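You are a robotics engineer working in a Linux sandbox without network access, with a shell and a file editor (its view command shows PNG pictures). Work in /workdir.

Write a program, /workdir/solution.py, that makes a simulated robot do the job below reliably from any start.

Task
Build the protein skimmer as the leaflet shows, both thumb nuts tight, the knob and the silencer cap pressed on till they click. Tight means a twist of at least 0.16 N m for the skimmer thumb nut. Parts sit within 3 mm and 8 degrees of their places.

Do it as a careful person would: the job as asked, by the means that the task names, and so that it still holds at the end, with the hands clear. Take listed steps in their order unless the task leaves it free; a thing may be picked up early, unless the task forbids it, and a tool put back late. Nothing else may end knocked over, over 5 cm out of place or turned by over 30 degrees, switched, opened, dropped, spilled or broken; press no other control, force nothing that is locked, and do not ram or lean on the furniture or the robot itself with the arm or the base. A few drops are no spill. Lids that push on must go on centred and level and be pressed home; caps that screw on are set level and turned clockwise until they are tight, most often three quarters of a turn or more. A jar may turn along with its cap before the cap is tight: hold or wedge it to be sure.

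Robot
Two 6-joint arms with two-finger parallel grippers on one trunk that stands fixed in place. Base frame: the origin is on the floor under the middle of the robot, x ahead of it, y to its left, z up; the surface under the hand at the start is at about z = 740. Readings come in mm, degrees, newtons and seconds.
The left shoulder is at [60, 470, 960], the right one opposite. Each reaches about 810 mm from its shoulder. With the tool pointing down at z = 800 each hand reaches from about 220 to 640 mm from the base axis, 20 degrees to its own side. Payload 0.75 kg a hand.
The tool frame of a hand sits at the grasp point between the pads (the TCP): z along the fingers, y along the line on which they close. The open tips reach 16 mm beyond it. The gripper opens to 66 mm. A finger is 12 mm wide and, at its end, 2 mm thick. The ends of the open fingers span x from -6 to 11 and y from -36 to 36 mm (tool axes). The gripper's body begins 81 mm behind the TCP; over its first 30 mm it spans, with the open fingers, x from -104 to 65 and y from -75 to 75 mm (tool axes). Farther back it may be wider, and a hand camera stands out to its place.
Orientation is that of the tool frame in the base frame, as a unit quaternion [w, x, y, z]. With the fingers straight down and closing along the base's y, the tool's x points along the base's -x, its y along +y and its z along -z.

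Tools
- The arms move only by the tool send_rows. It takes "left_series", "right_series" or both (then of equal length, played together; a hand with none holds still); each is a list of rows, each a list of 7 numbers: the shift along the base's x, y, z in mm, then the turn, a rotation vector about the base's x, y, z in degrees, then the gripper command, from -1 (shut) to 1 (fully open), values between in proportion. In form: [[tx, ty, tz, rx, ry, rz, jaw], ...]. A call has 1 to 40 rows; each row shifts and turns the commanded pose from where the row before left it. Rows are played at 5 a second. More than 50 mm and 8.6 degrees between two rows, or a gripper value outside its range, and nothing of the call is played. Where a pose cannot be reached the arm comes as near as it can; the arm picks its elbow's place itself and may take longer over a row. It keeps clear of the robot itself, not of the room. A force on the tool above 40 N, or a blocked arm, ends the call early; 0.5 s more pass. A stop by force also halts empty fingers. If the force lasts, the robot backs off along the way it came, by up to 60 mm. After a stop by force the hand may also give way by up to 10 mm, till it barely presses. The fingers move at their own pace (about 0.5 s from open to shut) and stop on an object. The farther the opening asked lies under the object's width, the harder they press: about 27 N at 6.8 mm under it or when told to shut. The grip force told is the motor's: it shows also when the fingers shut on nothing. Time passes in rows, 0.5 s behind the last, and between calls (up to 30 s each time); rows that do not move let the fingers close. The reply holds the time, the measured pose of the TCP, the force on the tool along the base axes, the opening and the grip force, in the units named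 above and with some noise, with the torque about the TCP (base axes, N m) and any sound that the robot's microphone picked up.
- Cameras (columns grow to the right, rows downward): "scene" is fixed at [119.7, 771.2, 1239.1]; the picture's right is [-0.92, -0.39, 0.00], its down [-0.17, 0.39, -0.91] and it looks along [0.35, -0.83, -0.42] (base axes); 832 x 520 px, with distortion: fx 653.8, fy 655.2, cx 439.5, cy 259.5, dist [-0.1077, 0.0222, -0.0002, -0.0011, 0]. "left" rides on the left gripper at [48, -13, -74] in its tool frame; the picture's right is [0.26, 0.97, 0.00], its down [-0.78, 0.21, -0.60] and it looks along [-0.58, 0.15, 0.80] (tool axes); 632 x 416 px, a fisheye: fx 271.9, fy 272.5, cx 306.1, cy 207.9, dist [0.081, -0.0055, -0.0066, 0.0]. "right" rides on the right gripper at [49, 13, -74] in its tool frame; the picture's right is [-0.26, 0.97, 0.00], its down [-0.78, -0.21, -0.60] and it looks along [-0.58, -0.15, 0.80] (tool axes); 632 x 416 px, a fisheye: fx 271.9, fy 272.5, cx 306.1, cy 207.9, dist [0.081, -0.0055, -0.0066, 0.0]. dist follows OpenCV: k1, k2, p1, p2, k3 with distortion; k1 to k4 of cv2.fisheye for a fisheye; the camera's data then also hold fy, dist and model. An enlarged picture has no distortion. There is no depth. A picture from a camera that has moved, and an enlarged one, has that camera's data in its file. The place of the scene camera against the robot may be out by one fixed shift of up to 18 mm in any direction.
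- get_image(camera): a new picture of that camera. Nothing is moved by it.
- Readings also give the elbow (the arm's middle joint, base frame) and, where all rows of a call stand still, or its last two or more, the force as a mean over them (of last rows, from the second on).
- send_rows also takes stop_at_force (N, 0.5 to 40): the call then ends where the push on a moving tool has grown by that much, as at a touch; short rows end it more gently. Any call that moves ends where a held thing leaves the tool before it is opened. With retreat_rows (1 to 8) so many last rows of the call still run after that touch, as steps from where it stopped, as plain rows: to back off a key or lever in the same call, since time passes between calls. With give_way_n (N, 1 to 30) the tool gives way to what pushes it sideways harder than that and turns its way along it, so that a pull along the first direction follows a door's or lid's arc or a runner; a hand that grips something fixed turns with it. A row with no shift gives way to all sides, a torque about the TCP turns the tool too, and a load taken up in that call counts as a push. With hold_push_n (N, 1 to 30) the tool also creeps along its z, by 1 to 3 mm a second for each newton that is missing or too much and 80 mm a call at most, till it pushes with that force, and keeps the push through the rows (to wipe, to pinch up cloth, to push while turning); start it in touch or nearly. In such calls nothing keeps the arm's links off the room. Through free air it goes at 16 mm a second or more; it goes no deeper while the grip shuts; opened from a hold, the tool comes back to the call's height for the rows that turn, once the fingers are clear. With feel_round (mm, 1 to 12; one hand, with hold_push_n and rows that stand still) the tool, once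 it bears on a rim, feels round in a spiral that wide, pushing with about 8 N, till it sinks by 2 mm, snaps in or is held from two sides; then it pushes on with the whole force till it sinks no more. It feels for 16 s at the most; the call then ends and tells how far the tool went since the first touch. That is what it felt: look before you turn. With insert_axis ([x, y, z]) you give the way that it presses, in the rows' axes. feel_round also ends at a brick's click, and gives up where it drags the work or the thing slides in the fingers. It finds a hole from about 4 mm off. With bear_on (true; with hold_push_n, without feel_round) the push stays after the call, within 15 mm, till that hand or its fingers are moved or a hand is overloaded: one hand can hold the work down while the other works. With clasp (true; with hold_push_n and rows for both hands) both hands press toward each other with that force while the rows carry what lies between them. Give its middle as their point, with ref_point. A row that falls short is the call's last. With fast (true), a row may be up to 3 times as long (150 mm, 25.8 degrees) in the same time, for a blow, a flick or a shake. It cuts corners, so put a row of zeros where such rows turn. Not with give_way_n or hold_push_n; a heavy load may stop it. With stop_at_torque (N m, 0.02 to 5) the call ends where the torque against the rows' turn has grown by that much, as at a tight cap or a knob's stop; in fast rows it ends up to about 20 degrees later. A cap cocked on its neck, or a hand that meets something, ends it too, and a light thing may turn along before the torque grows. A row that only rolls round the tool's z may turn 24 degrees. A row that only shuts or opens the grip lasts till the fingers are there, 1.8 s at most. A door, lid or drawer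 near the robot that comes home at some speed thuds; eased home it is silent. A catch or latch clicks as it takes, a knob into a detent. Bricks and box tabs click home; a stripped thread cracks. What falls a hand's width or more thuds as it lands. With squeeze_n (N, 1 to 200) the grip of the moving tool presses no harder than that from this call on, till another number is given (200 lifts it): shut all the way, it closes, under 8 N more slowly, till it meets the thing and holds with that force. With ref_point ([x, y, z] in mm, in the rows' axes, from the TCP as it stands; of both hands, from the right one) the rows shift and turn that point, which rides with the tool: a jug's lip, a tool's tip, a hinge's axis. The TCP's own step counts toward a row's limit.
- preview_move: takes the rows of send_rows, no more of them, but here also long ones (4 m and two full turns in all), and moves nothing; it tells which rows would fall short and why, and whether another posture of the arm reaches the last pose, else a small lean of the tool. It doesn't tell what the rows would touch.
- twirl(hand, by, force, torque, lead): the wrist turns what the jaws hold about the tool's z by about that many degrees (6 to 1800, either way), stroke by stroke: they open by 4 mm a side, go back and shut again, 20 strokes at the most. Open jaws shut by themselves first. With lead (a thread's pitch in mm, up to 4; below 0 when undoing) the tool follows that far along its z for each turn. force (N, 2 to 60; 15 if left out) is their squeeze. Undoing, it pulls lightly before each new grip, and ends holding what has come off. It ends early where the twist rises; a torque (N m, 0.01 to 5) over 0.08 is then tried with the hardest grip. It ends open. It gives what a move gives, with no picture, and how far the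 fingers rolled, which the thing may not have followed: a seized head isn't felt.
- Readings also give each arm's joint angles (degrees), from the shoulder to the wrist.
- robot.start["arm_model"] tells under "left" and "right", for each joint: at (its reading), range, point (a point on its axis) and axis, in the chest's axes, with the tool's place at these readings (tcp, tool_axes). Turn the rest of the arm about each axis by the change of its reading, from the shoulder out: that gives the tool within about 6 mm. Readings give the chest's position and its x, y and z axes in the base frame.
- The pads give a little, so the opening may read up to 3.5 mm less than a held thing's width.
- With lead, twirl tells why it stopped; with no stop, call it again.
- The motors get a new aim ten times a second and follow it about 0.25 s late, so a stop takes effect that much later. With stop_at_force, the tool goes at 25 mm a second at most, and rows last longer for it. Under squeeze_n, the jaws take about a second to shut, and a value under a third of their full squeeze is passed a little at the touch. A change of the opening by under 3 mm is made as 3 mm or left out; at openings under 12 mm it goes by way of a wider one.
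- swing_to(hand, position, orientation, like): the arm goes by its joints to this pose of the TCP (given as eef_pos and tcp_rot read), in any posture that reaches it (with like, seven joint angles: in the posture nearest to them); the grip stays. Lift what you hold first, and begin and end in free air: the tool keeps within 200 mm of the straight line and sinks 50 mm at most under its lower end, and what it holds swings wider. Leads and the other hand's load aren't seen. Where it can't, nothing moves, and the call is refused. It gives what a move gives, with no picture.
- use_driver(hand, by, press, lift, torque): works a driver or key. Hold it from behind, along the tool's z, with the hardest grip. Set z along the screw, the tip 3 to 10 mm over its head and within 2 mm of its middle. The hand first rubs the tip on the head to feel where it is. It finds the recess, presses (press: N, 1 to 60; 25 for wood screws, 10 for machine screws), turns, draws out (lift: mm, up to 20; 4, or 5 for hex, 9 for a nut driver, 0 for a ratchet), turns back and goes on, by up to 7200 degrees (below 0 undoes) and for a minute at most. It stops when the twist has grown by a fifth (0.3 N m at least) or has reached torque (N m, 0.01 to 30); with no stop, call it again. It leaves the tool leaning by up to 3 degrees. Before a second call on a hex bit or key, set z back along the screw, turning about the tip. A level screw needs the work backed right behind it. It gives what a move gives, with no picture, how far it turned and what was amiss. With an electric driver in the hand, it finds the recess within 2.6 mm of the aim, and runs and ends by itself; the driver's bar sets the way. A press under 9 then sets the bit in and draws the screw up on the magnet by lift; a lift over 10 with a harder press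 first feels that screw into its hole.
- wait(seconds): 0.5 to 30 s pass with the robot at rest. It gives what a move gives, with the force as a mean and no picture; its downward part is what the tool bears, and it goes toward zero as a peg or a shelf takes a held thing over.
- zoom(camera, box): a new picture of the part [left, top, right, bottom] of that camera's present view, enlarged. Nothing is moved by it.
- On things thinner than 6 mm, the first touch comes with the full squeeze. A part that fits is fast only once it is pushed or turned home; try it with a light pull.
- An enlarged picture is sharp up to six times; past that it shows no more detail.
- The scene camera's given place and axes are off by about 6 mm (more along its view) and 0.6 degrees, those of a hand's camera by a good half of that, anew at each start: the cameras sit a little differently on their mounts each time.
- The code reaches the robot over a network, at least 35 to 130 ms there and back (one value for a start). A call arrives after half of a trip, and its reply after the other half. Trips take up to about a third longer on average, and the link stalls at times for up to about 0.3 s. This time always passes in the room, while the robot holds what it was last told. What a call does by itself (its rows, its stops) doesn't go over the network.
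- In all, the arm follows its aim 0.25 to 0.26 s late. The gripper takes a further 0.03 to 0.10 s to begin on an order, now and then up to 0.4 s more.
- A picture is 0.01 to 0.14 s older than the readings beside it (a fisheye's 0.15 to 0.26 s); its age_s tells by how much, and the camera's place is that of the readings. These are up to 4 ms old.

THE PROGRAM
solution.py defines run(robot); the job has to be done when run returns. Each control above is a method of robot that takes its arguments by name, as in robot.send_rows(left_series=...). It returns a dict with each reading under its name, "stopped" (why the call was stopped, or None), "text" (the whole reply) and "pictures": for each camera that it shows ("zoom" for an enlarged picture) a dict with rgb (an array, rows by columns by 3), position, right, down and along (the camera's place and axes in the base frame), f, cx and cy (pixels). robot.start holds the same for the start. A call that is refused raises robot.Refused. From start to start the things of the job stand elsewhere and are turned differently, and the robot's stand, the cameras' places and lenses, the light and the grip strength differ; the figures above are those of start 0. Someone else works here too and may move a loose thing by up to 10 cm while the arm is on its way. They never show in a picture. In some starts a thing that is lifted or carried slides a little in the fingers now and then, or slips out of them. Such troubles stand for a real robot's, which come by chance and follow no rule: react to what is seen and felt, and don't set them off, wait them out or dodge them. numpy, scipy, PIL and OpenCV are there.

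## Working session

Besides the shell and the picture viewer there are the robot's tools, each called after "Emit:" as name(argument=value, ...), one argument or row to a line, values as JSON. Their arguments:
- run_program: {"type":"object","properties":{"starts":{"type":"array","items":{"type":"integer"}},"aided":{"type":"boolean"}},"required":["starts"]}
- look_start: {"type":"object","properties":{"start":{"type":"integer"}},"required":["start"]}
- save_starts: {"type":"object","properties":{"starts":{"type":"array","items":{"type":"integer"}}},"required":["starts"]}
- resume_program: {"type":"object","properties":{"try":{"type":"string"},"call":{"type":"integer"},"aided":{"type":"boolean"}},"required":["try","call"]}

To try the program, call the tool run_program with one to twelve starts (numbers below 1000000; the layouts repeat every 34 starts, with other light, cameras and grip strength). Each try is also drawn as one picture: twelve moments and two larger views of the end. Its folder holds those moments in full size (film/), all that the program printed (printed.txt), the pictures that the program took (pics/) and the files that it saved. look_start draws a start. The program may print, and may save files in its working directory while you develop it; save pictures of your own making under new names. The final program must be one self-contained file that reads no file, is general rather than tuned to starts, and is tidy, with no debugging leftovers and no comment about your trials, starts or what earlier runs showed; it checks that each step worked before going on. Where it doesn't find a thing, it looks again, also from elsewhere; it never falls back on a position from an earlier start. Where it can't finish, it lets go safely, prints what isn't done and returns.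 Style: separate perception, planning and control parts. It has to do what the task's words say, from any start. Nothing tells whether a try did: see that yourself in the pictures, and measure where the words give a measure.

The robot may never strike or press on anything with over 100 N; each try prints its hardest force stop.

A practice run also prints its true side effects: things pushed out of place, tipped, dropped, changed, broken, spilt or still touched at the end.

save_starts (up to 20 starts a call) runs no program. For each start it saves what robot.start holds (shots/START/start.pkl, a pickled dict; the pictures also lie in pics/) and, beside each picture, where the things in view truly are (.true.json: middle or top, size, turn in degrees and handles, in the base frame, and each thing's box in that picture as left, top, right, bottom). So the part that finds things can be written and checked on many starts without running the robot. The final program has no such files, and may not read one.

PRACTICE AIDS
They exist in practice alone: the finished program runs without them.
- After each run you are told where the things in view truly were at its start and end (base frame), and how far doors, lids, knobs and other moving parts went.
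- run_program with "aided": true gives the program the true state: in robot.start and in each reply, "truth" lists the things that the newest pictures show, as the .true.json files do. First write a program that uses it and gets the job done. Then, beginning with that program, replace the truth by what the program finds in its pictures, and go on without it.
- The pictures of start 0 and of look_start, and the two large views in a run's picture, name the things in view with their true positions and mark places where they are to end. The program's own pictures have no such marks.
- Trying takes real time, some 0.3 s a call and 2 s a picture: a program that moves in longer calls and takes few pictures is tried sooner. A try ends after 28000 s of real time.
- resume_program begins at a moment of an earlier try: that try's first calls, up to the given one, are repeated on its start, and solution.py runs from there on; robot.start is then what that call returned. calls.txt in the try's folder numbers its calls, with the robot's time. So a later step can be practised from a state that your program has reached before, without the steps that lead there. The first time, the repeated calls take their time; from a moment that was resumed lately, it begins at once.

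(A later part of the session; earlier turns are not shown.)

```bash
cd /workdir && cat src/f_find.py; sed -n 30,174p src/a_geom.py
```

```text
# ======================================================================
# Perception: finding things anywhere on the table
# ======================================================================

class View:
    """A picture that is kept, with its camera's pose and the part of it that the fingers leave free."""

    def __init__(self, camera, picture):
        self.picture, self.back = picture, inv(camera.frame.T)
        self.fingers = (fingers(camera.arm.width), self.back @ camera.arm.T, True)
        self.free = np.pad(np.ones(picture.size[::-1] - 6, np.float32), 3)
        self.free = self.without(apply(camera.arm.T, blade.corners) for blade in self.fingers[0][::3])

    def without(self, bodies):
        """The free pixels that none of some bodies covers; each is given by points of the room."""
        free = self.free.copy()
        for points in bodies:
            seen = apply(self.back, points)
            if seen[:, 2].min() > 5:
                hull = cv2.convexHull(self.picture.project(seen).astype(np.int32))
                cv2.polylines(cv2.fillConvexPoly(free, hull, 0), [hull], True, 0, 7)
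        return free

    def evidence(self):
        """For each material, how much each pixel looks like a thing made of it; glass shows as thin bluish lines."""
        image = self.picture.level(1.0)
        like = likeness(image)
        evidence = (like + 1 - like[..., TABLE, None]) / 2
        blueness = np.log(image + 0.03) @ np.array([-0.5, -0.5, 1], np.float32)
        lines = cv2.morphologyEx(blueness, cv2.MORPH_TOPHAT, np.ones((21, 21)))
        evidence[..., GLASS] = ramp(lines, 0.015, 0.07) * ramp(image.min(-1), 0.25, 0.4)
        evidence[..., TABLE] = like[..., TABLE]
        return (255 * evidence).astype(np.uint8)


class Chart:
    """Views laid over one another as a map from above."""

    CELL = 1.5
    CORNER, CELLS = np.array([150.0, -720.0]), (480, 960)

    def __init__(self, world, views):
        self.world, self.views = world, views

    def layer(self, material, height, known=()):
        """The mean evidence for a material at a height over the table, leaving out what known things cover."""
        plane = np.array([[self.CELL, 0, self.CORNER[0]], [0, self.CELL, self.CORNER[1]], [0, 0, TABLE_Z + height], [0, 0, 1]])
        total, count = np.zeros((2, *self.CELLS[::-1]), np.float32)
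        bodies = [apply(thing.T, solid.surface(10.0)) for thing in known for solid in thing.solids]
        for view in self.views:
            f, (cx, cy) = view.picture.f, view.picture.centre
            onto = np.array([[f, 0, cx], [0, f, cy], [0, 0, 1]]) @ view.back[:3] @ plane
            free = view.without(bodies)
            for sums, image in ((total, view.evidence[..., material] * free / 255), (count, free)):
                sums += cv2.warpPerspective(image, onto, self.CELLS, flags=cv2.INTER_LINEAR | cv2.WARP_INVERSE_MAP)
        return total / np.maximum(count, 1)

    def table(self):
        """As much of the table top as has been seen."""
        green = cv2.erode((self.layer(TABLE, 0) > 0.7).astype(np.uint8), np.ones((5, 5)))
        largest = max(cv2.findContours(green, cv2.RETR_EXTERNAL, cv2.CHAIN_APPROX_SIMPLE)[0], key=cv2.contourArea)
        return table_top(cv2.approxPolyDP(cv2.convexHull(largest), 3, True)[:, 0] * self.CELL + self.CORNER)

    def guesses(self, thing, most=4):
        """Poses, clear of all that is located, at which the chart looks most like a thing seen from above."""
        body = thing.solids[0]
        height = body.a[body.a[:, 0] > 0.9 * body.radius, 1].max() if thing.round else body.high[2]
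        known = [other for other in self.world.located() if other.kind not in RIDERS or body.material in (WOOD, GLASS)]
        layer = self.layer(body.material, height, known)
        on_table = ramp(cv2.blur(self.layer(TABLE, 0), (31, 31)), 0.2, 0.6) if body.material == GLASS else 1
        half = int(np.linalg.norm(thing.corners[:, :2], axis=1).max() / self.CELL) + 8
        cells = lattice([height], *[np.arange(-half, half + 1) * self.CELL] * 2)[:, ::-1]
        peaks = []
        for yaw in [0] if thing.round else np.radians(np.arange(0, 360, 6)):
            gap = body.distance(cells @ rot_z(yaw) - EZ).reshape(2 * half + 1, -1)
            inside, around = gap < 0, (gap > 1.5) & (gap < 9)
            match = cv2.filter2D(layer, -1, inside / inside.sum() - around / around.sum()) * on_table
            for _ in range(most):
                _, value, _, cell = cv2.minMaxLoc(match)
                peaks.append((value, pose([*np.multiply(cell, self.CELL) + self.CORNER, TABLE_Z], rot_z(yaw))))
                cv2.circle(match, cell, 20, -1, -1)
        guesses = []
        for value, T in sorted(peaks, key=lambda peak: -peak[0]):
            if value > 0.15 and all(norm(twist_between(T, other) / spreads(30, 30, 60, 60)) > 1 for _, other in guesses):
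                guesses.append((value, T))
        return guesses[:most]

    def test(self, solids, T, spread):
        """Fits a shape in the views that show it best; gives how well it suits them, and its mean pose."""
        shown = []
        for view in self.views:
            pixels = view.picture.project(apply(view.back @ T, surface(solids, 12.0)))
            free = view.free[tuple(pixels[view.picture.contains(pixels)].astype(int).T[::-1])]
            shown.append(free.sum() / len(pixels) + 0.01 * view.picture.f / norm((view.back @ T)[:3, 3]))
        qualities, twists = [], []
        for k in np.argsort(shown)[::-1][:3]:
            if shown[k] > max(0.5, max(shown) - 0.25):
                view = self.views[k]
                axes = both_parts(view.back[:3, :3])
                others = [(thing.solids, view.back @ thing.T, True) for thing in self.world.located()
                          if norm((thing.T - T)[:2, 3]) < 200]
                fit = Fit(view.picture, solids, view.back @ T, axes * spread ** 2 @ axes.T,
                          [(self.world.table, view.back, True), view.fingers, *others]).run()
                qualities.append(fit.quality * (fit.count > 20) + 1e-6)
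                twists.append(twist_between(T, inv(view.back) @ fit.T))
        if not qualities:
            return 0.0, T
        return np.mean(qualities), nudged(T, np.average(twists, 0, np.square(qualities)) * (spread > spreads(0, 1, 1, 0)))

    def rests(self, thing, T):
        """Poses, with their spreads, in which a thing may rest at a place: on the table, or on what stands there."""
        if self.world.inland(T[None, :3, 3])[0] > -15:
            yield T, thing.standing_spread(3)
        if thing.round and not thing.glassy and self.world.thing_under(T[:3, 3], thing.radius - 3):
            for height in (8, 16):
                yield raised(T, height), spreads(3, 2.5, 50 / thing.height, 0)

    def find(self, thing):
        """Locates a thing that stands on the table or on another thing, if the views show it."""
        riders = {self.world.things[name]: at for name, at in RIDERS.get(thing.kind, {}).items()}
        solids = thing.solids + [Lathe(solid.material, solid.a + [0, at[2]], at) for rider, at in riders.items()
                                 for solid in rider.solids]
        best, estimate = 0.47 if thing.glassy else 0.62, self.world.estimate
        found = None
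        for match, place in self.guesses(thing):
            for T, spread in self.rests(thing, place):
                quality, T = self.test(solids, T, np.maximum(spread, spreads(2.5, 1, 0.2, 0)))
                log('  guess', thing.name, '%.2f/%.2f' % (quality, match), T[:3, 3], '%.0f' % (yaw_of(T) / DEG))  #D
                if quality + 0.3 * match > best:
                    best, found = quality + 0.3 * match, (T, spread)
        if found:
            estimate.put(thing.frame, None, *found)
            thing.located = True
            for rider, at in riders.items():
                estimate.put(rider.frame, thing.frame, pose(at), spreads(1.5, 0.2, 0.5, 0))
                rider.located = True
    return cv2.Rodrigues(np.asarray(vector, float).reshape(3, 1))[0]


def rotvec(matrix):
    skew = np.array([matrix[2, 1] - matrix[1, 2], matrix[0, 2] - matrix[2, 0], matrix[1, 0] - matrix[0, 1]]) / 2
    sine, cosine = norm(skew), (np.trace(matrix) - 1) / 2
    if cosine < -0.9:
        return cv2.Rodrigues(np.ascontiguousarray(matrix))[0].ravel()
    return skew if sine < 1e-9 else skew * (math.atan2(sine, cosine) / sine)


def rot_y(a):
    c, s = math.cos(a), math.sin(a)
    return np.array([[c, 0, s], [0, 1, 0], [-s, 0, c]])


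def rot_z(a):
    c, s = math.cos(a), math.sin(a)
    return np.array([[c, -s, 0], [s, c, 0], [0, 0, 1]])


def pose(position=(0, 0, 0), rotation=None):
    T = np.eye(4)
    T[:3, 3] = position
    if rotation is not None:
        T[:3, :3] = rotation
    return T


def inv(T):
    return pose(-T[:3, :3].T @ T[:3, 3], T[:3, :3].T)


def apply(T, points):
    return np.asarray(points, float) @ T[:3, :3].T + T[:3, 3]


def shifted(T, by):
    return pose(T[:3, 3] + by, T[:3, :3])


def raised(T, by):
    return shifted(T, EZ * by)


def spun(T, angle):
    """The pose turned about its own z."""
    return pose(T[:3, 3], T[:3, :3] @ rot_z(angle))


def nudged(T, twist):
    """The pose shifted by twist[:3] and turned about its own origin by twist[3:], in the outer axes."""
    return pose(T[:3, 3] + twist[:3], rot(twist[3:]) @ T[:3, :3])


def twist_between(A, B):
    return np.concatenate([B[:3, 3] - A[:3, 3], rotvec(B[:3, :3] @ A[:3, :3].T)])


def turn_onto(a, b):
    """The least rotation that takes direction a to direction b."""
    axis = np.cross(a, b)
    return rot(unit(axis) * math.atan2(norm(axis), np.dot(a, b)))


def angle_between(a, b):
    return math.atan2(norm(np.cross(a, b)), np.dot(a, b))


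def wrap(angle):
    return (angle + math.pi) % (2 * math.pi) - math.pi


def yaw_of(T):
    return math.atan2(T[1, 0], T[0, 0])


def from_quaternion(q):
    q = unit(q)
    return rot(unit(q[1:]) * 2 * math.atan2(norm(q[1:]), q[0]))


def to_quaternion(R):
    v = rotvec(R)
    return [math.cos(norm(v) / 2), *(unit(v) * math.sin(norm(v) / 2))]


def tool_axes(azimuth, lean=0.0, roll=0.0):
    """The fingers point down, leaning toward the azimuth; with no roll the hand's camera is underneath."""
    return rot_z(azimuth) @ rot_y(math.pi - lean) @ rot_z(roll)


# An arm's joints are waist, shoulder, elbow, forearm roll, wrist pitch and wrist roll; its origin is the shoulder.
UPPER_ARM, FOREARM, HAND = np.array([59.55, 0.0, 300.0]), 300.0, 199.75
JOINT_LOW, JOINT_HIGH = np.radians([-168, -99, 26, -135, 14, -164]), np.radians([168, 66, 170, 135, 118, 164])
JOINT_ENDS = np.radians([174, 69.5, 177, 172, 125, 174])


def chain(q):
    """Points on the joints' axes, the axes, and the tool's pose."""
    R1 = rot_z(q[0])
    elbow = R1 @ rot_y(q[1]) @ UPPER_ARM
    R3 = R1 @ rot_y(q[1] + q[2])
    wrist = elbow + R3[:, 2] * FOREARM
    R4 = R3 @ rot_z(q[3])
    R6 = R4 @ rot_y(q[4]) @ rot_z(q[5])
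    points = np.array([np.zeros(3), np.zeros(3), elbow, wrist, wrist, wrist])
    axes = np.array([EZ, R1[:, 1], R1[:, 1], R3[:, 2], R4[:, 1], R6[:, 2]])
    return points, axes, pose(wrist + R6[:, 2] * HAND, R6)


def forward(q):
    return chain(q)[2]


def jacobian(q):
    points, axes, T = chain(q)
    return np.vstack([np.cross(axes, T[:3, 3] - points).T, axes.T])


def inverse(T, limits=True):
    """Joint angles with the elbow up and the wrist bent downward, or None."""
    w = T[:3, 3] - T[:3, 2] * HAND
    out, span, upper = math.hypot(w[0], w[1]), norm(w), norm(UPPER_ARM)
    cosine = (span ** 2 - upper ** 2 - FOREARM ** 2) / (2 * upper * FOREARM)
    if abs(cosine) >= 1:
        return None
    bend, crank = math.acos(cosine), math.atan2(UPPER_ARM[0], UPPER_ARM[2])
    q0 = math.atan2(w[1], w[0])
    q1 = math.atan2(out, w[2]) - math.atan2(FOREARM * math.sin(bend), upper + FOREARM * cosine) - crank
    q2 = bend + crank
    W = (rot_z(q0) @ rot_y(q1 + q2)).T @ T[:3, :3]
    q = np.array([q0, q1, q2, math.atan2(W[1, 2], W[0, 2]), math.acos(min(1.0, max(-1.0, W[2, 2]))),
                  math.atan2(W[2, 1], -W[2, 0])])
    if limits and (np.any(q < JOINT_LOW) or np.any(q > JOINT_HIGH)):
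        return None
    return q


def weight_torques(q):
    """The torques of the arm's own weight at its joints, in N m."""
    points, axes, T = chain(q)
    hand = 0.8 * 100 * T[:3, 2]
    forearm = hand + 1.17 * (points[3] - points[2])
    arm = forearm + 2.09 * points[2]
```

```bash
cd /workdir; cat tools/lib.py tools/rp.py tools/sv.py; sed -n 1,75p src/d_edges.py
```

```text
import sys,glob,os
sys.path.insert(0,'/workdir/tools')
for _f in sorted(glob.glob('/workdir/src/*.py'))+['/workdir/exp/common.py']:
    exec(compile(open(_f).read(),_f,'exec'))
from plot import panel,grid
def load(run): return pickle.load(open(f'/workdir/runs/{run}/log.pkl','rb'))
def rgb(d): return dict(d,rgb=cv2.imdecode(d['rgb'],1)) if d['rgb'].ndim<3 else d
def sheet(ims,cols,size=None,out='/tmp/m.png'):
    w=size or max(i.shape[1] for i in ims)
    ims=[cv2.resize(i,(w,int(i.shape[0]*w/i.shape[1])),interpolation=cv2.INTER_AREA) for i in ims]
    h=max(i.shape[0] for i in ims)
    grid([np.pad(i,((0,h-i.shape[0]),(0,0),(0,0))) for i in ims],cols,out)

class Replay:
    Refused=RuntimeError
    def __init__(s,run): s.L=load(run); s.start=s.L[0]['rep']; s.k=0
    def __getattr__(s,name):
        def f(**kw):
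            s.k+=1; e=s.L[s.k]; assert e['call']==name,(s.k,name,e['call']); return dict(e['rep'],pictures={c:rgb(p) for c,p in e['rep']['pictures'].items()})
        return f
def views(run,name,lo=0,hi=1e9):
    L={e['n']:e for e in load(run)}; V=[]
    for v in pickle.load(open(f'/workdir/runs/{run}/fits.pkl','rb')):
        if v['name']==name and lo<=v['n']<=hi:
            v['pic']=Picture(rgb(L[v['n']]['rep']['pictures']['zoom']),v['table']); v['others']=[(SHAPES[s] if isinstance(s,str) else [Block(m,c) for m,c in s],T,True) for s,T in v['others']]; V.append(v)
    return V
"""replay from a checkpoint offline: from rp import *; w,J=resume(run,n)"""
from lib import *
def resume(run,n):
    r=Replay(run); r.k=n; r.n=n; rep=[e for e in r.L[:n+1] if e['call']!='zoom'][-1]['rep']; r.start=rep
    DBG['f']=sys.stdout; w=restore(r,run,n); return w,Job(w)
from lib import *
class Fake:
    Refused=RuntimeError
    def __init__(s): s.start=None; s.n=0
def snaps(k,run='026'):
    run=f'{run}_start{k}'; L={e['n']:e for e in load(run)}
    for s in pickle.load(open(f'/workdir/runs/{run}/snaps.pkl','rb')):
        w=restore(Fake(),run,s['n']); 
        for a in w.arms: a.joints.correct(); a.width=66
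        A=w.arms[s['side']=='right']; cam=w.eyes[A]
        yield s,w,cam,Picture(rgb(L[s['n']]['rep']['pictures']['zoom']),cam.table)
PAL=np.array([(0,0,0),(60,130,60),(255,255,255),(0,0,255),(255,60,0),(0,255,255),(70,0,70),(40,120,200),(0,0,0),(0,0,0),(0,0,0)],float)
if __name__=='__main__':
    ims=[]
    for i,(s,w,cam,p) in enumerate(snaps(int(sys.argv[1]))):
        if str(i) in sys.argv[2:]:
            like=likeness(p.level(1.0))[...,:FINGER]; ims+=[p.rgb[...,::-1],(PAL[like.argmax(-1)]*like.max(-1)[...,None]).astype(np.uint8)]
    sheet(ims,4,480)


# ======================================================================
# Perception: pictures, colours and the fit of an outline to a picture
# ======================================================================

def ramp(value, zero, one):
    return np.clip((value - zero) / (one - zero), 0, 1)


def tint(colours):
    """How green and how warm colours are."""
    return np.log(colours + 1.0) @ np.array([[-0.5, 0.4], [1.0, 0.0], [-0.5, -0.4]])


def commonest(colours):
    """The colour of the tint that most of some colours share."""
    alike = max(cKDTree(tint(colours)).query_ball_point(tint(colours), 0.025), key=len)
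    return np.median(colours[alike], axis=0)


class Picture:
    """An undistorted picture with its colours balanced on the table top, at any coarseness."""

    TABLE_COLOUR = np.array([0.88, 1.0, 0.82], np.float32)
    CONTRAST = np.array([[0.33, 0.34, 0.33], [-1.4, 2.8, -1.4], [1.2, 0.0, -1.2]], np.float32)

    def __init__(self, data, usual_table):
        self.rgb = data["rgb"]
        self.f, self.centre = data["f"], np.array([data["cx"], data["cy"]])
        self.size = np.array(self.rgb.shape[1::-1])
        small = cv2.resize(self.rgb, (64, 64), interpolation=cv2.INTER_AREA).reshape(-1, 3)
        alike = (np.linalg.norm(tint(small) - tint(usual_table), axis=1) < 0.04) & (small[:, 1] > 50)
        self.table_share = alike.mean()
        self.table = np.percentile(small[alike], 60, axis=0) if self.table_share > 0.1 else usual_table
        self.balanced = (self.rgb * (self.TABLE_COLOUR / self.table)).astype(np.float32)
        self.levels = {}

    def level(self, scale):
        """The picture shrunk by a factor."""
        if scale not in self.levels:
            image = self.balanced
            if scale > 1:
                image = cv2.resize(image, None, fx=1 / scale, fy=1 / scale, interpolation=cv2.INTER_AREA)
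            image = cv2.GaussianBlur(image, (0, 0), 0.7)
            self.levels[scale] = image
        return self.levels[scale]

    def project(self, points):
        return points[..., :2] / np.maximum(points[..., 2:], 1e-3) * self.f + self.centre

    def rays(self, pixels):
        return unit(np.c_[(pixels - self.centre) / self.f, np.ones(len(pixels))])

    def contains(self, pixels, margin=0):
        return np.all((pixels > margin) & (pixels < self.size - 1 - margin), axis=-1)


def likeness(colours):
    """How much balanced colours look like each material, from 0 to 1, along a new last axis."""
    r, g, b = np.moveaxis(np.log(colours + 0.03), -1, 0)
    green, warm, light = g - (r + b) / 2, r - b, colours.max(-1)
    grey = ramp(np.abs(warm), 0.42, 0.28) * ramp(r - g, 0.25, 0.15)
    like = np.zeros(colours.shape[:-1] + (FINGER + 1,), np.float32)
    like[..., TABLE] = ramp(green, 0.072, 0.122) * grey * ramp(light, 0.15, 0.3)
    like[..., WHITE] = ramp(green, 0.132, 0.082) * grey * ramp(light, 0.35, 0.5)
    like[..., RED] = ramp(r - g, 0.25, 0.45) * ramp(green, -0.04, -0.12)
    like[..., BLUE] = ramp(warm, -0.3, -0.55)
    like[..., YELLOW] = ramp(g - b, 0.55, 0.8) * ramp(green, 0.1, 0.2)
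    like[..., BLACK] = like[..., FINGER] = ramp(light, 0.6, 0.38) * ramp(np.abs(warm), 0.7, 0.45)
    like[..., WOOD] = ramp(warm, 0.25, 0.38) * ramp(np.abs(green - 0.04), 0.14, 0.08) * ramp(light, 0.25, 0.4)
    return like


KNOWN_COLOUR = np.isin(np.arange(FINGER + 1), (TABLE, WHITE, RED, BLUE, YELLOW, BLACK, WOOD, FINGER))
```

```bash
cd /workdir; ls; wc -l src/*.py
```

```text
exp
pics
runs
shots
solution.py
src
start0
tools
   175 src/a_geom.py
   164 src/b_shape.py
   157 src/c_parts.py
   280 src/d_edges.py
   134 src/e_world.py
   197 src/f_eyes.py
   139 src/f_find.py
   185 src/g_arm.py
   368 src/h_plan.py
   437 src/j_work.py
   337 src/k_job.py
  2573 total
```

```bash
cd /workdir; cat src/g_arm.py
```

```text
# ======================================================================
# Control: one soft arm
# ======================================================================

class Trouble(Exception):
    """A step did not go as planned."""


class Stopped(Trouble):
    """The robot ended a move early."""


class Arm:
    """Moves a tool to true poses, making up for the sag and friction of the joints."""

    OPEN = 66.0
    STIFFNESS = np.array([43, 265, 227, 10.4, 37, 10.4]) * 1000
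    PLAY = spreads(0.25, 0.25, 0.06, 0.1)

    def __init__(self, robot, side, estimate):
        self.robot, self.side, self.estimate = robot, side, estimate
        self.sign = 1 if side == "left" else -1
        self.origin = np.round(np.add(robot.start["chest position"], robot.start["arm_model"][side]["point"][1]))
        self.shoulder = Frame(estimate, None, pose(self.origin + 4 * EX), spreads(3, 1.5, 0.3, 0.3))
        self.joints = Joints(estimate, self.shoulder)
        self.tool = Frame(estimate, self.joints, np.eye(4), self.PLAY)
        self.opening, self.push, self.load, self.extra_sag = self.OPEN, 0.0, 0.0, np.zeros(6)
        self.clicks, self.most_squeeze = 0, FULL_SQUEEZE
        self.take(robot.start)
        self.last_aim, self.command, self.unsettled = self.joints.read, forward(self.joints.read), False

    @property
    def T(self):
        return self.tool.T

    @property
    def angles(self):
        return self.joints.angles

    def bodies(self, q, width=OPEN, with_camera=True):
        """The solids of the hand and the links at some joint angles, with their poses; no width leaves out the fingers."""
        joints = apply(self.shoulder.T, chain(q)[0])
        hand = HAND_BODY + hand_camera(self.sign) * with_camera + ([] if width is None else fingers(width))
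        links = [(ARM_LINK, pose(a, turn_onto(EZ, unit(b - a)))) for a, b in zip(joints[1:3], joints[2:4])]
        return [(hand, self.pose_at(q)), *links]

    def take(self, reply):
        """Notes the readings of a reply."""
        self.text, self.stopped = reply["text"], reply["stopped"]
        self.clicks += any(sound in (reply.get("heard") or "") for sound in ("snap", "click"))
        self.width = reply[f"{self.side}_grip_width"]
        self.force = np.array(reply[f"{self.side}_force"])
        self.torque = np.array(reply[f"{self.side}_ft_torque"])
        q = np.radians(np.delete(reply[f"{self.side}_joint angles"], 2))
        q[[0, 3, 5]] *= -self.sign
        self.read_pose = pose(reply[f"{self.side}_eef_pos"], from_quaternion(reply[f"{self.side}_tcp_rot"]))
        self.take_pose(self.read_pose, q)

    def take_pose(self, T, q):
        """Sharpens joint angles by a read pose of the tool."""
        weights = 1 / spreads(0.07, 0.07, 0.04, 0.04)
        A = np.vstack([jacobian(q) * weights[:, None], np.eye(6) / (0.035 * DEG)])
        b = np.concatenate([twist_between(forward(q), shifted(T, -self.origin)) * weights, np.zeros(6)])
        q = q + np.linalg.lstsq(A, b, rcond=None)[0]
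        self.estimate.fade(self.tool, 0.96 * math.exp(-norm(q - self.joints.read) / 0.3), self.PLAY)
        self.joints.read = q
        self.joints.correct()

    def solve(self, T, limits=True):
        """The true joint angles for a true pose of the tool, or None."""
        return inverse(inv(self.shoulder.T) @ T @ inv(self.tool.local), limits)

    def pose_at(self, q):
        return self.shoulder.T @ forward(q) @ self.tool.local

    def azimuth(self, point):
        return math.atan2(point[1] - self.origin[1], point[0] - self.origin[0])

    def sag(self, q):
        by_load = -self.load * jacobian(q)[2] / self.STIFFNESS
        return np.radians([0, 0.17, 0.16, 1.0, 0.5, 0]) * weight_torques(q) + by_load + self.extra_sag

    def friction(self, q):
        return np.radians([0.26, 0.11 * max(weight_torques(q)[1], 4), 0.48, 0.17, 0.12, 0.18])

    def aim(self, q, coming_from):
        """What the motors must be told so that the joints come to rest at true angles."""
        return q - self.joints.offsets - self.sag(q) + self.friction(q) * np.tanh((q - coming_from) / (0.02 * DEG))

    def send(self, aims, **options):
        """Plays motor aims as rows, rounded as the robot rounds them, adding rows where aims lie too far apart."""
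        rows, jaw = [], float(np.clip(2 * self.opening / self.OPEN - 1, -1, 1))
        for aim in aims:
            target = forward(aim)
            step = twist_between(self.command, target)
            for left in range(int(max(norm(step[:3]) / 49, norm(step[3:]) / (8.5 * DEG))) + 1, 0, -1):
                row = twist_between(self.command, target) / left / spreads(1, 1, 1, 1)
                row = [*row[:3].round(1).tolist(), *row[3:].round(2).tolist()]
                self.command = nudged(self.command, row * spreads(1, 1, 1, 1))
                rows.append([*row, jaw])
        self.last_aim, self.unsettled = aims[-1], True
        for first in range(0, len(rows), 40):
            self.take(self.robot.send_rows(**{f"{self.side}_series": rows[first:first + 40]}, **options))
            if self.stopped or "out of reach" in self.text:
                why = self.stopped or f"the {self.side} arm fell short"
                self.anchor()
                raise Stopped(why)

    def anchor(self):
        """Tells the arm outright to stay where it is, so that the pose that rows count from is known."""
        self.last_aim, self.push, self.unsettled = self.aim(self.angles, self.angles), 0.0, True
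        self.command = forward(self.last_aim)
        self.take(self.robot.swing_to(hand=self.side, position=(self.command[:3, 3] + self.origin).tolist(),
                                      orientation=[float(v) for v in to_quaternion(self.command[:3, :3])]))

    def follow(self, path, push=0.0, **options):
        """Goes through true joint angles, one to a row; to push down, each joint is bent as far as that force bends it."""
        pushes = np.linspace(self.push, push, len(path) + 1)[1:]
        self.push = push
        self.send([self.aim(q, before) - force * jacobian(q)[2] / self.STIFFNESS
                   for before, q, force in zip([self.angles, *path], path, pushes)], **options)

    def rest(self, seconds=0.5):
        self.take(self.robot.wait(seconds=seconds))

    def swing(self, *stations):
        """Goes through joint angles by the joints, easing into the last."""
        path = []
        for a, b in zip([self.angles, *stations], stations):
            for count in range(int(np.abs(b - a).max() / (9 * DEG)) + 1, 80):
                poses = [forward(a + (b - a) * k / count) for k in range(count + 1)]
                steps = np.array([twist_between(A, B) for A, B in zip(poses, poses[1:])]) / spreads(42, 42, 7.6, 7.6)
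                if np.linalg.norm(steps.reshape(-1, 3), axis=1).max() < 1:
                    break
            path += [a + (b - a) * (k + 1) / count for k in range(count)]
        before = [self.angles, *path][-2]
        self.extra_sag = 0.5 * self.extra_sag
        self.follow(path[:-1] + [before + (path[-1] - before) * share for share in (0.65, 0.93, 1)])

    def straight(self, start, end, step):
        """Joint angles along a straight line between two poses of the tool."""
        twist = twist_between(start, end)
        count = int(max(norm(twist[:3]) / step, norm(twist[3:]) / (7 * DEG))) + 1
        path = [self.solve(nudged(start, twist * (k + 1) / count), limits=False) for k in range(count)]
        if any(q is None for q in path):
            raise Trouble(f"the {self.side} arm cannot reach along its way")
        return path

    def move(self, T, step=15.0, **options):
        self.follow(self.straight(self.T, T, step), **options)

    def settle(self, T, level=0.5, height=1.0, tries=9):
        """Corrects the tool's place until the readings put it at a pose."""
        for count in range(tries):
            miss = twist_between(self.T, T)
            if max(norm(miss[:2]) / level, abs(miss[2]) / height) < 1 + 0.12 * count:
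                return
            if count == 1 and norm(miss[:3]) > 2.5:
                self.anchor()
                log('  anchored', miss / U6)  #D
            self.move(T)
            if count > 1 and min(norm(miss[:3]), norm(twist_between(self.T, T)[:3])) > 5:
                self.relax()
                raise Trouble(f"the {self.side} hand met something")
            error = np.clip(self.angles - self.solve(T, limits=False), -DEG, DEG)
            self.extra_sag = 0.95 * self.extra_sag + (0.2 + 0.25 * np.abs(error) / DEG) * error

    def grip(self, opening, **options):
        """Opens or shuts the fingers while the arm stays; a soft part that gives way may end the first calls early."""
        self.opening = opening
        for _ in range(3):
            with contextlib.suppress(Stopped):
                return self.send([self.last_aim], **options)
        return self.send([self.last_aim], **options)

    def squeeze(self, force):
        """Shuts the fingers with at most some force."""
        self.grip(0, **({} if force == self.most_squeeze else {"squeeze_n": force}))
        self.most_squeeze = force

    def relax(self):
        """Takes the strain out of the joints where they are."""
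        self.follow([self.angles] * 2)
```

```bash
cd /workdir; cat src/k_job.py
```

```text
# ======================================================================
# Control: looking round
# ======================================================================

FINDING_ORDER = ("base", "seal board", "pipe stand", "cone plate", "cup lid", "bubble plate", "collection cup", "pump",
                 "knob", "silencer cap", "first nut", "second nut", "silencer", "foam", "large seal", "small seal",
                 "body tube", "neck tube")
SURVEYS = ([(360, 450), (600, 450), (480, 360), (600, 270), (600, 90), (480, 180), (360, 90), (360, 270)],
           [(330, 360), (480, 520), (680, 380), (480, 270), (640, 180), (480, 40), (330, 0), (330, 180)])
TOLERANCES = np.array([3, 3, 8])
VANTAGES = ((390, 0, 0), (330, 0.7, -1), (330, -0.6, 1), (360, 0.35, 0.8), (360, -0.3, -0.8))


class Scout:
    """Takes the hands' cameras to where they find things."""

    def __init__(self, world, hands):
        self.world, self.hands, self.estimate = world, hands, world.estimate

    def overlook(self, arm, point, vantage):
        """Brings a camera over a point, if that can be done."""
        distance, around, roll = vantage
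        q = overlook(arm, point, distance, around * arm.sign, roll * arm.sign)
        if q is None:
            return False
        if not self.world.held_by(arm):
            arm.opening = Arm.OPEN
        try:
            self.hands.travel(arm, arm.pose_at(q))
        except Trouble:
            return False
        return True

    def cameras_over(self, point, most=3):
        """One after the other, cameras that have just been brought over a point."""
        arms = sorted(self.world.arms, key=lambda arm: norm(point - arm.origin))
        visits = (self.world.eyes[arm] for arm in arms for vantage in VANTAGES if self.overlook(arm, point, vantage))
        return itertools.islice(visits, most)

    def cameras_beside(self, point, radius):
        """One after the other, the two cameras, each just brought to where it sees a point from the side."""
        for arm in self.world.arms:
            self.hands.go_home(arm)
            yield from self.hands.watch(arm, point, radius)[1:]

    def view(self, camera, point, half):
        return View(camera, self.world.picture(camera, point + lattice((-half, half), (-half, half), [0])))

    def calibrate(self):
        """Finds the base, and learns the errors of both arms by looking at it from several sides."""
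        base, middle = self.world.things["base"], np.array([480, 0, TABLE_Z])
        for arm in self.world.arms:
            arm.anchor()
        for arm in self.world.arms:
            self.hands.go_home(arm)
            self.find_fingers(arm)
        if not any(self.find_base(camera, self.view(camera, middle, 200)) for camera in self.cameras_over(middle, 8)):
            raise Trouble("the base is not found")
        for arm in self.world.arms:
            sightings = (vantage for vantage in VANTAGES if self.overlook(arm, base.T[:3, 3] + 50 * EZ, vantage)
                         and self.world.look(self.world.eyes[arm], base, least=0.4))
            if len(list(itertools.islice(sightings, 4))) < 2:
                raise Trouble(f"the {arm.side} camera does not make out the base")
            self.hands.go_home(arm)
            log('offsets', arm.joints.offsets / DEG)  #D

    def find_fingers(self, arm):
        """Learns how a camera sits on its hand; the wrist rolls till the fingers show against a plain ground."""
        fits = []
        for roll in (0, 0.5, -0.5, -1):
            if not fits or self.hands.go(arm, home_posture(arm) + [0, 0, 0, 0, 0, roll * arm.sign]):
                fits.append(self.world.fit_fingers(arm))
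            if fits[-1].quality > 0.91:
                break
        self.world.accept(self.world.eyes[arm], max(fits, key=lambda fit: fit.quality), arm.tool)

    def find_base(self, camera, view):
        """Locates the base with a camera whose errors are not known yet."""
        base, fits = self.world.things["base"], []
        for _, T in Chart(self.world, [view]).guesses(base):
            self.estimate.put(base.frame, None, T, base.standing_spread(15))
            fits.append((self.world.fit(camera, view.picture, base.solids, base.frame), T))
        fit, T = max(fits, key=lambda entry: entry[0].quality, default=(None, None))
        if fit and fit.quality > 0.42:
            self.estimate.put(base.frame, None, T, base.standing_spread(60))
            self.world.accept(camera, fit, base.frame)
            base.located = True
        return base.located

    def missing(self):
        return [thing.name for thing in self.world.things.values() if not thing.located]

    def find_missing(self, views):
        """Locates what some views show of the missing things; gives whether none is missing now."""
        for name in FINDING_ORDER:
            if not self.world.things[name].located:
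                Chart(self.world, views).find(self.world.things[name])
        return not self.missing()

    def survey(self):
        """Looks over the whole table, if need be twice, till nothing is missing."""
        views = []
        for points, vantage in zip(SURVEYS, VANTAGES[::3]):
            for arm in self.world.arms:
                for point in np.array([(x, y * arm.sign, TABLE_Z) for x, y in points]):
                    if self.overlook(arm, point, vantage):
                        views.append(self.view(self.world.eyes[arm], point, 165))
            self.world.table = Chart(self.world, views).table()
            if self.find_missing(views):
                return
        raise Trouble(f"not found: {', '.join(self.missing())}")

    def sees(self, thing):
        """Whether a thing shows about where it is thought to be."""
        self.world.jostle(thing, 20)
        return any(self.world.look(camera, thing, least=0.36 if thing.glassy else 0.45)
                   for camera in self.cameras_over(thing.T[:3, 3], 2))

    def check_skimmer(self, doubted):
        """Locates the base anew with all that is on it, but not by a part that is in doubt; it may have been moved."""
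        base = self.world.things["base"]
        mark = self.world.marks(doubted, base)[0]
        self.estimate.loosen(base.frame, spreads(35, 0, 0, 10))
        around = base.T[:3, 3] + lattice((-170, 170), (-170, 170), [40])
        if not any(self.world.look(camera, mark, around=around, least=0.4) for camera in self.cameras_over(mark.T[:3, 3], 5)):
            self.search(base)
        self.world.jostle(base, 5)

    def inspect(self):
        """Measures what shows of the built skimmer anew from two sides; gives the steps whose parts are out of place."""
        base, parts = self.world.things["base"], [self.world.things[step.part] for step in LEAFLET]
        shown = [part for step, part in zip(LEAFLET, parts) if step.finish != "slip on"]
        for part in shown:
            self.estimate.loosen(part.frame, spreads(0.5, 0.5, min(2, 60 / part.height), 0))
        for camera in self.cameras_beside(base.T[:3, 3] + 170 * EZ, 60):
            self.world.look(camera, base, *shown[:3], least=0.4)
            self.world.look(camera, *shown[3:], around=base.T[:3, 3] + lattice((-70, 70), (-70, 70), (125, 265)), least=0.4)
        log('INSPECT', *['%s %.1f/%.1f/%.0f' % (s.part, *misfit(p, self.world.things[s.host].T @ pose(s.seat))) for s, p in zip(LEAFLET, parts)])  #D
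        return [step for step, part in zip(LEAFLET, parts)
                if np.any(misfit(part, self.world.things[step.host].T @ pose(step.seat)) > TOLERANCES)]

    def finds_at_seat(self, step):
        """Looks for a part all along the way into its seat; a seal may also hang askew on the rim."""
        part, host = self.world.things[step.part], self.world.things[step.host]
        reach, views = part.radius + 25, []
        around = apply(host.T, step.seat + lattice((-reach, reach), (-reach, reach), (-15, step.gates[0] + part.height)))
        for camera in self.cameras_beside(apply(host.T, step.seat + step.gates[0] * EZ), part.radius):
            self.world.look(camera, *self.world.marks(part, host))
            views.append(View(camera, self.world.picture(camera, around)))
        seat, chart = host.T @ pose(step.seat), Chart(self.world, views)
        guesses = [raised(seat, up) for up in np.linspace(0, step.gates[0], int(step.gates[0] / 9) + 2)]
        if step.finish == "slip on":
            guesses += [seat @ pose((step.gates[0] - 4) * EZ, rot_z(spin) @ rot_y(tilt * DEG))
                        for tilt, spins in ((22, SPINS[::12]), (46, SPINS[::6])) for spin in spins]
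        spread = spreads(2, 3, min(60 / part.height, 8), 0)
        quality, T = max((chart.test(part.solids, T, spread) for T in guesses), key=lambda tested: tested[0])
        log('  at seat', part.name, '%.2f' % quality, np.array(misfit(SimpleNamespace(T=T, round=True), seat)))  #D
        if quality > (0.38 if part.glassy else 0.48):
            self.estimate.put(part.frame, host.frame, inv(host.T) @ T, spread / 2)
            part.located = True
            return True
        return False

    def search(self, thing):
        """Looks for a thing round where it last was, and then everywhere."""
        self.world.lose(thing)
        point, views = thing.T[:3, 3], []
        for camera in self.cameras_over(point):
            views.append(self.view(camera, point, 165))
            if self.find_missing(views):
                return
        self.survey()


# ======================================================================
# The job
# ======================================================================

class Job:
    ATTEMPTS = 12

    def __init__(self, world):
        self.world, self.things = world, world.things
        self.planner = Planner(world)
        self.hands = Hands(world, self.planner)
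        self.scout = Scout(world, self.hands)
        self.left = list(LEAFLET)

    def run(self):
        self.scout.calibrate()
        self.scout.survey()
        checkpoint(self.world, 'surveyed')  #D
        self.make_room()
        self.build(LEAFLET)
        self.left = self.scout.inspect()

    def build(self, steps):
        self.planner.reserved = [(self.things["base"], self.things["base"].T)]
        for step in steps:
            checkpoint(self.world, '%d %s' % (LEAFLET.index(step), step.part))  #D
            if step.part == "first nut":
                self.pair_nuts()
            self.insist(self.things[step.part], lambda: self.advance(step), step)
            self.left.remove(step)
        checkpoint(self.world, 'end')  #D

    def insist(self, thing, advance, step=None):
        """Repeats the next thing to do for a part till it is done, and sets right what goes wrong on the way."""
        upset = False
        for _ in range(self.ATTEMPTS):
            try:
                if upset:
                    self.recover(thing, step)
                    upset = False
                if advance():
                    return
            except Trouble as trouble:
                print(f"{trouble}; looking again")
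                log('TROUBLE', trouble)  #D
                upset = True
        raise Trouble(f"the {thing.name} could not be put in its place")

    def recover(self, thing, step):
        """Gets the hands clear, and finds out where the skimmer and a part are now."""
        arm = self.world.holder(thing)
        if arm and not grips(arm, thing):
            self.world.lose(thing)
            arm = None
        for each in self.world.arms:
            self.hands.back_off(each)
        if arm:
            self.world.slipped(arm, thing, 4)
        if thing is not self.things["base"]:
            self.scout.check_skimmer(thing)
        if not arm:
            at_seat = step and norm((thing.T[:3, 3] - apply(self.things[step.host].T, step.seat))[:2]) < 50
            if not (self.scout.finds_at_seat(step) if at_seat else thing.located and self.scout.sees(thing)):
                self.scout.search(thing)

    def take(self, thing, carry):
        if carry.arm is None:
            hindrance = self.planner.hindrance(thing)
            if hindrance:
                self.set_aside(hindrance, away_from=thing)
            raise Trouble(f"no hand could get at the {thing.name}")
        self.hands.pick(thing, carry)

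    def shift(self, thing, plan):
        """Carries a part to another place on the table."""
        if not self.world.holder(thing):
            self.take(thing, plan())
        self.hands.set_down(thing)
        return True

    def set_aside(self, thing, away_from=None):
        self.insist(thing, lambda: self.shift(thing, lambda: self.planner.aside(thing, away_from)))

    def make_room(self):
        """Brings the base to where both hands work well, after clearing loose parts from there."""
        base, place = self.things["base"], self.planner.work_place()
        if place is None:
            raise Trouble("there is no place for the base within reach")
        log('place', place[:2, 3], '%.0f' % (yaw_of(place) / DEG), 'from', base.T[:2, 3], '%.0f' % (yaw_of(base.T) / DEG))  #D
        self.planner.reserved = [(base, place)]
        for thing in self.planner.in_the_way(place):
            self.set_aside(thing)
        if norm(twist_between(base.T, place) / spreads(8, 8, 5, 5)) > 1:
            self.insist(base, lambda: self.shift(base, lambda: self.planner.carry(base, base.T, place)))

    def pair_nuts(self):
        """Gives each stud the nut that lies on its side."""
        first, second = self.things["first nut"], self.things["second nut"]
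        a, b = apply(self.things["base"].T, [step.seat for step in LEAFLET if step.finish == "screw"])
        if (a - b)[1] * (first.T - second.T)[1, 3] < 0:
            first.name, second.name = second.name, first.name
            self.things.update({nut.name: nut for nut in (first, second)})

    def advance(self, step):
        """Does what a part needs next; gives True once it is seen to sit fast in its place."""
        part, host = self.things[step.part], self.things[step.host]
        level, height, tilt = misfit(part, host.T @ pose(step.seat))
        centred = level < 2.2 and tilt < 7
        if part.frame.parent is not host.frame:
            self.bring(step)
        elif not (centred or lodged(part, host.T @ pose(step.seat), step)):
            caught = step.finish == "slip on" and level < 6 and height < step.gates[0] - 0.5
            (self.hands.straighten if caught else self.bring)(step)
        elif step.finish == "screw":
            if part.secured:
                return True
            self.hands.screw(step)
        elif not part.secured or height > np.clip(1 + 0.4 * part.pushes, 1.4, 2.7) or tilt > 6:
            self.hands.push(step)
        else:
            return True
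        return False

    def bring(self, step):
        """Takes a part from where it is to its seat, passing it on over the table where one grasp will not do."""
        part = self.things[step.part]
        while not self.world.holder(part):
            low = step.gates[0] - 2 if step.finish == "slip on" else 0
            goal = raised(self.things[step.host].T @ pose(step.seat), low)
            leans = [0] if step.finish == "screw" else LEANS
            carry, arrives = self.planner.route(part, goal, step.gates[0] + HOVER - low, leans)
            self.take(part, carry)
            if not arrives:
                self.set_aside(part)
        self.hands.fit(step)

    def put_away(self, arm):
        """Stands whatever a hand still holds on the table."""
        for thing in self.world.held_by(arm):
            thing.goal = self.planner.unload(thing)
            if thing.goal is None:
                raise Trouble(f"there is no free place for the {thing.name}")
            self.hands.set_down(thing, by_feel=True)

    def park(self):
        """Leaves both hands empty and clear of the work, as far as that can be done."""
        for action, arm in itertools.product((self.hands.back_off, self.put_away, self.hands.go_home), self.world.arms):
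            try:
                action(arm)
            except (Trouble, arm.robot.Refused) as trouble:
                print(trouble)


def run(robot):
    job = Job(World(robot))
    try:
        job.run()
    except (Trouble, robot.Refused) as trouble:
        print(f"Giving up: {trouble}")
    job.park()
    print(f"Not done: {', '.join(step.part for step in job.left)}" if job.left else "The skimmer is built.")
```

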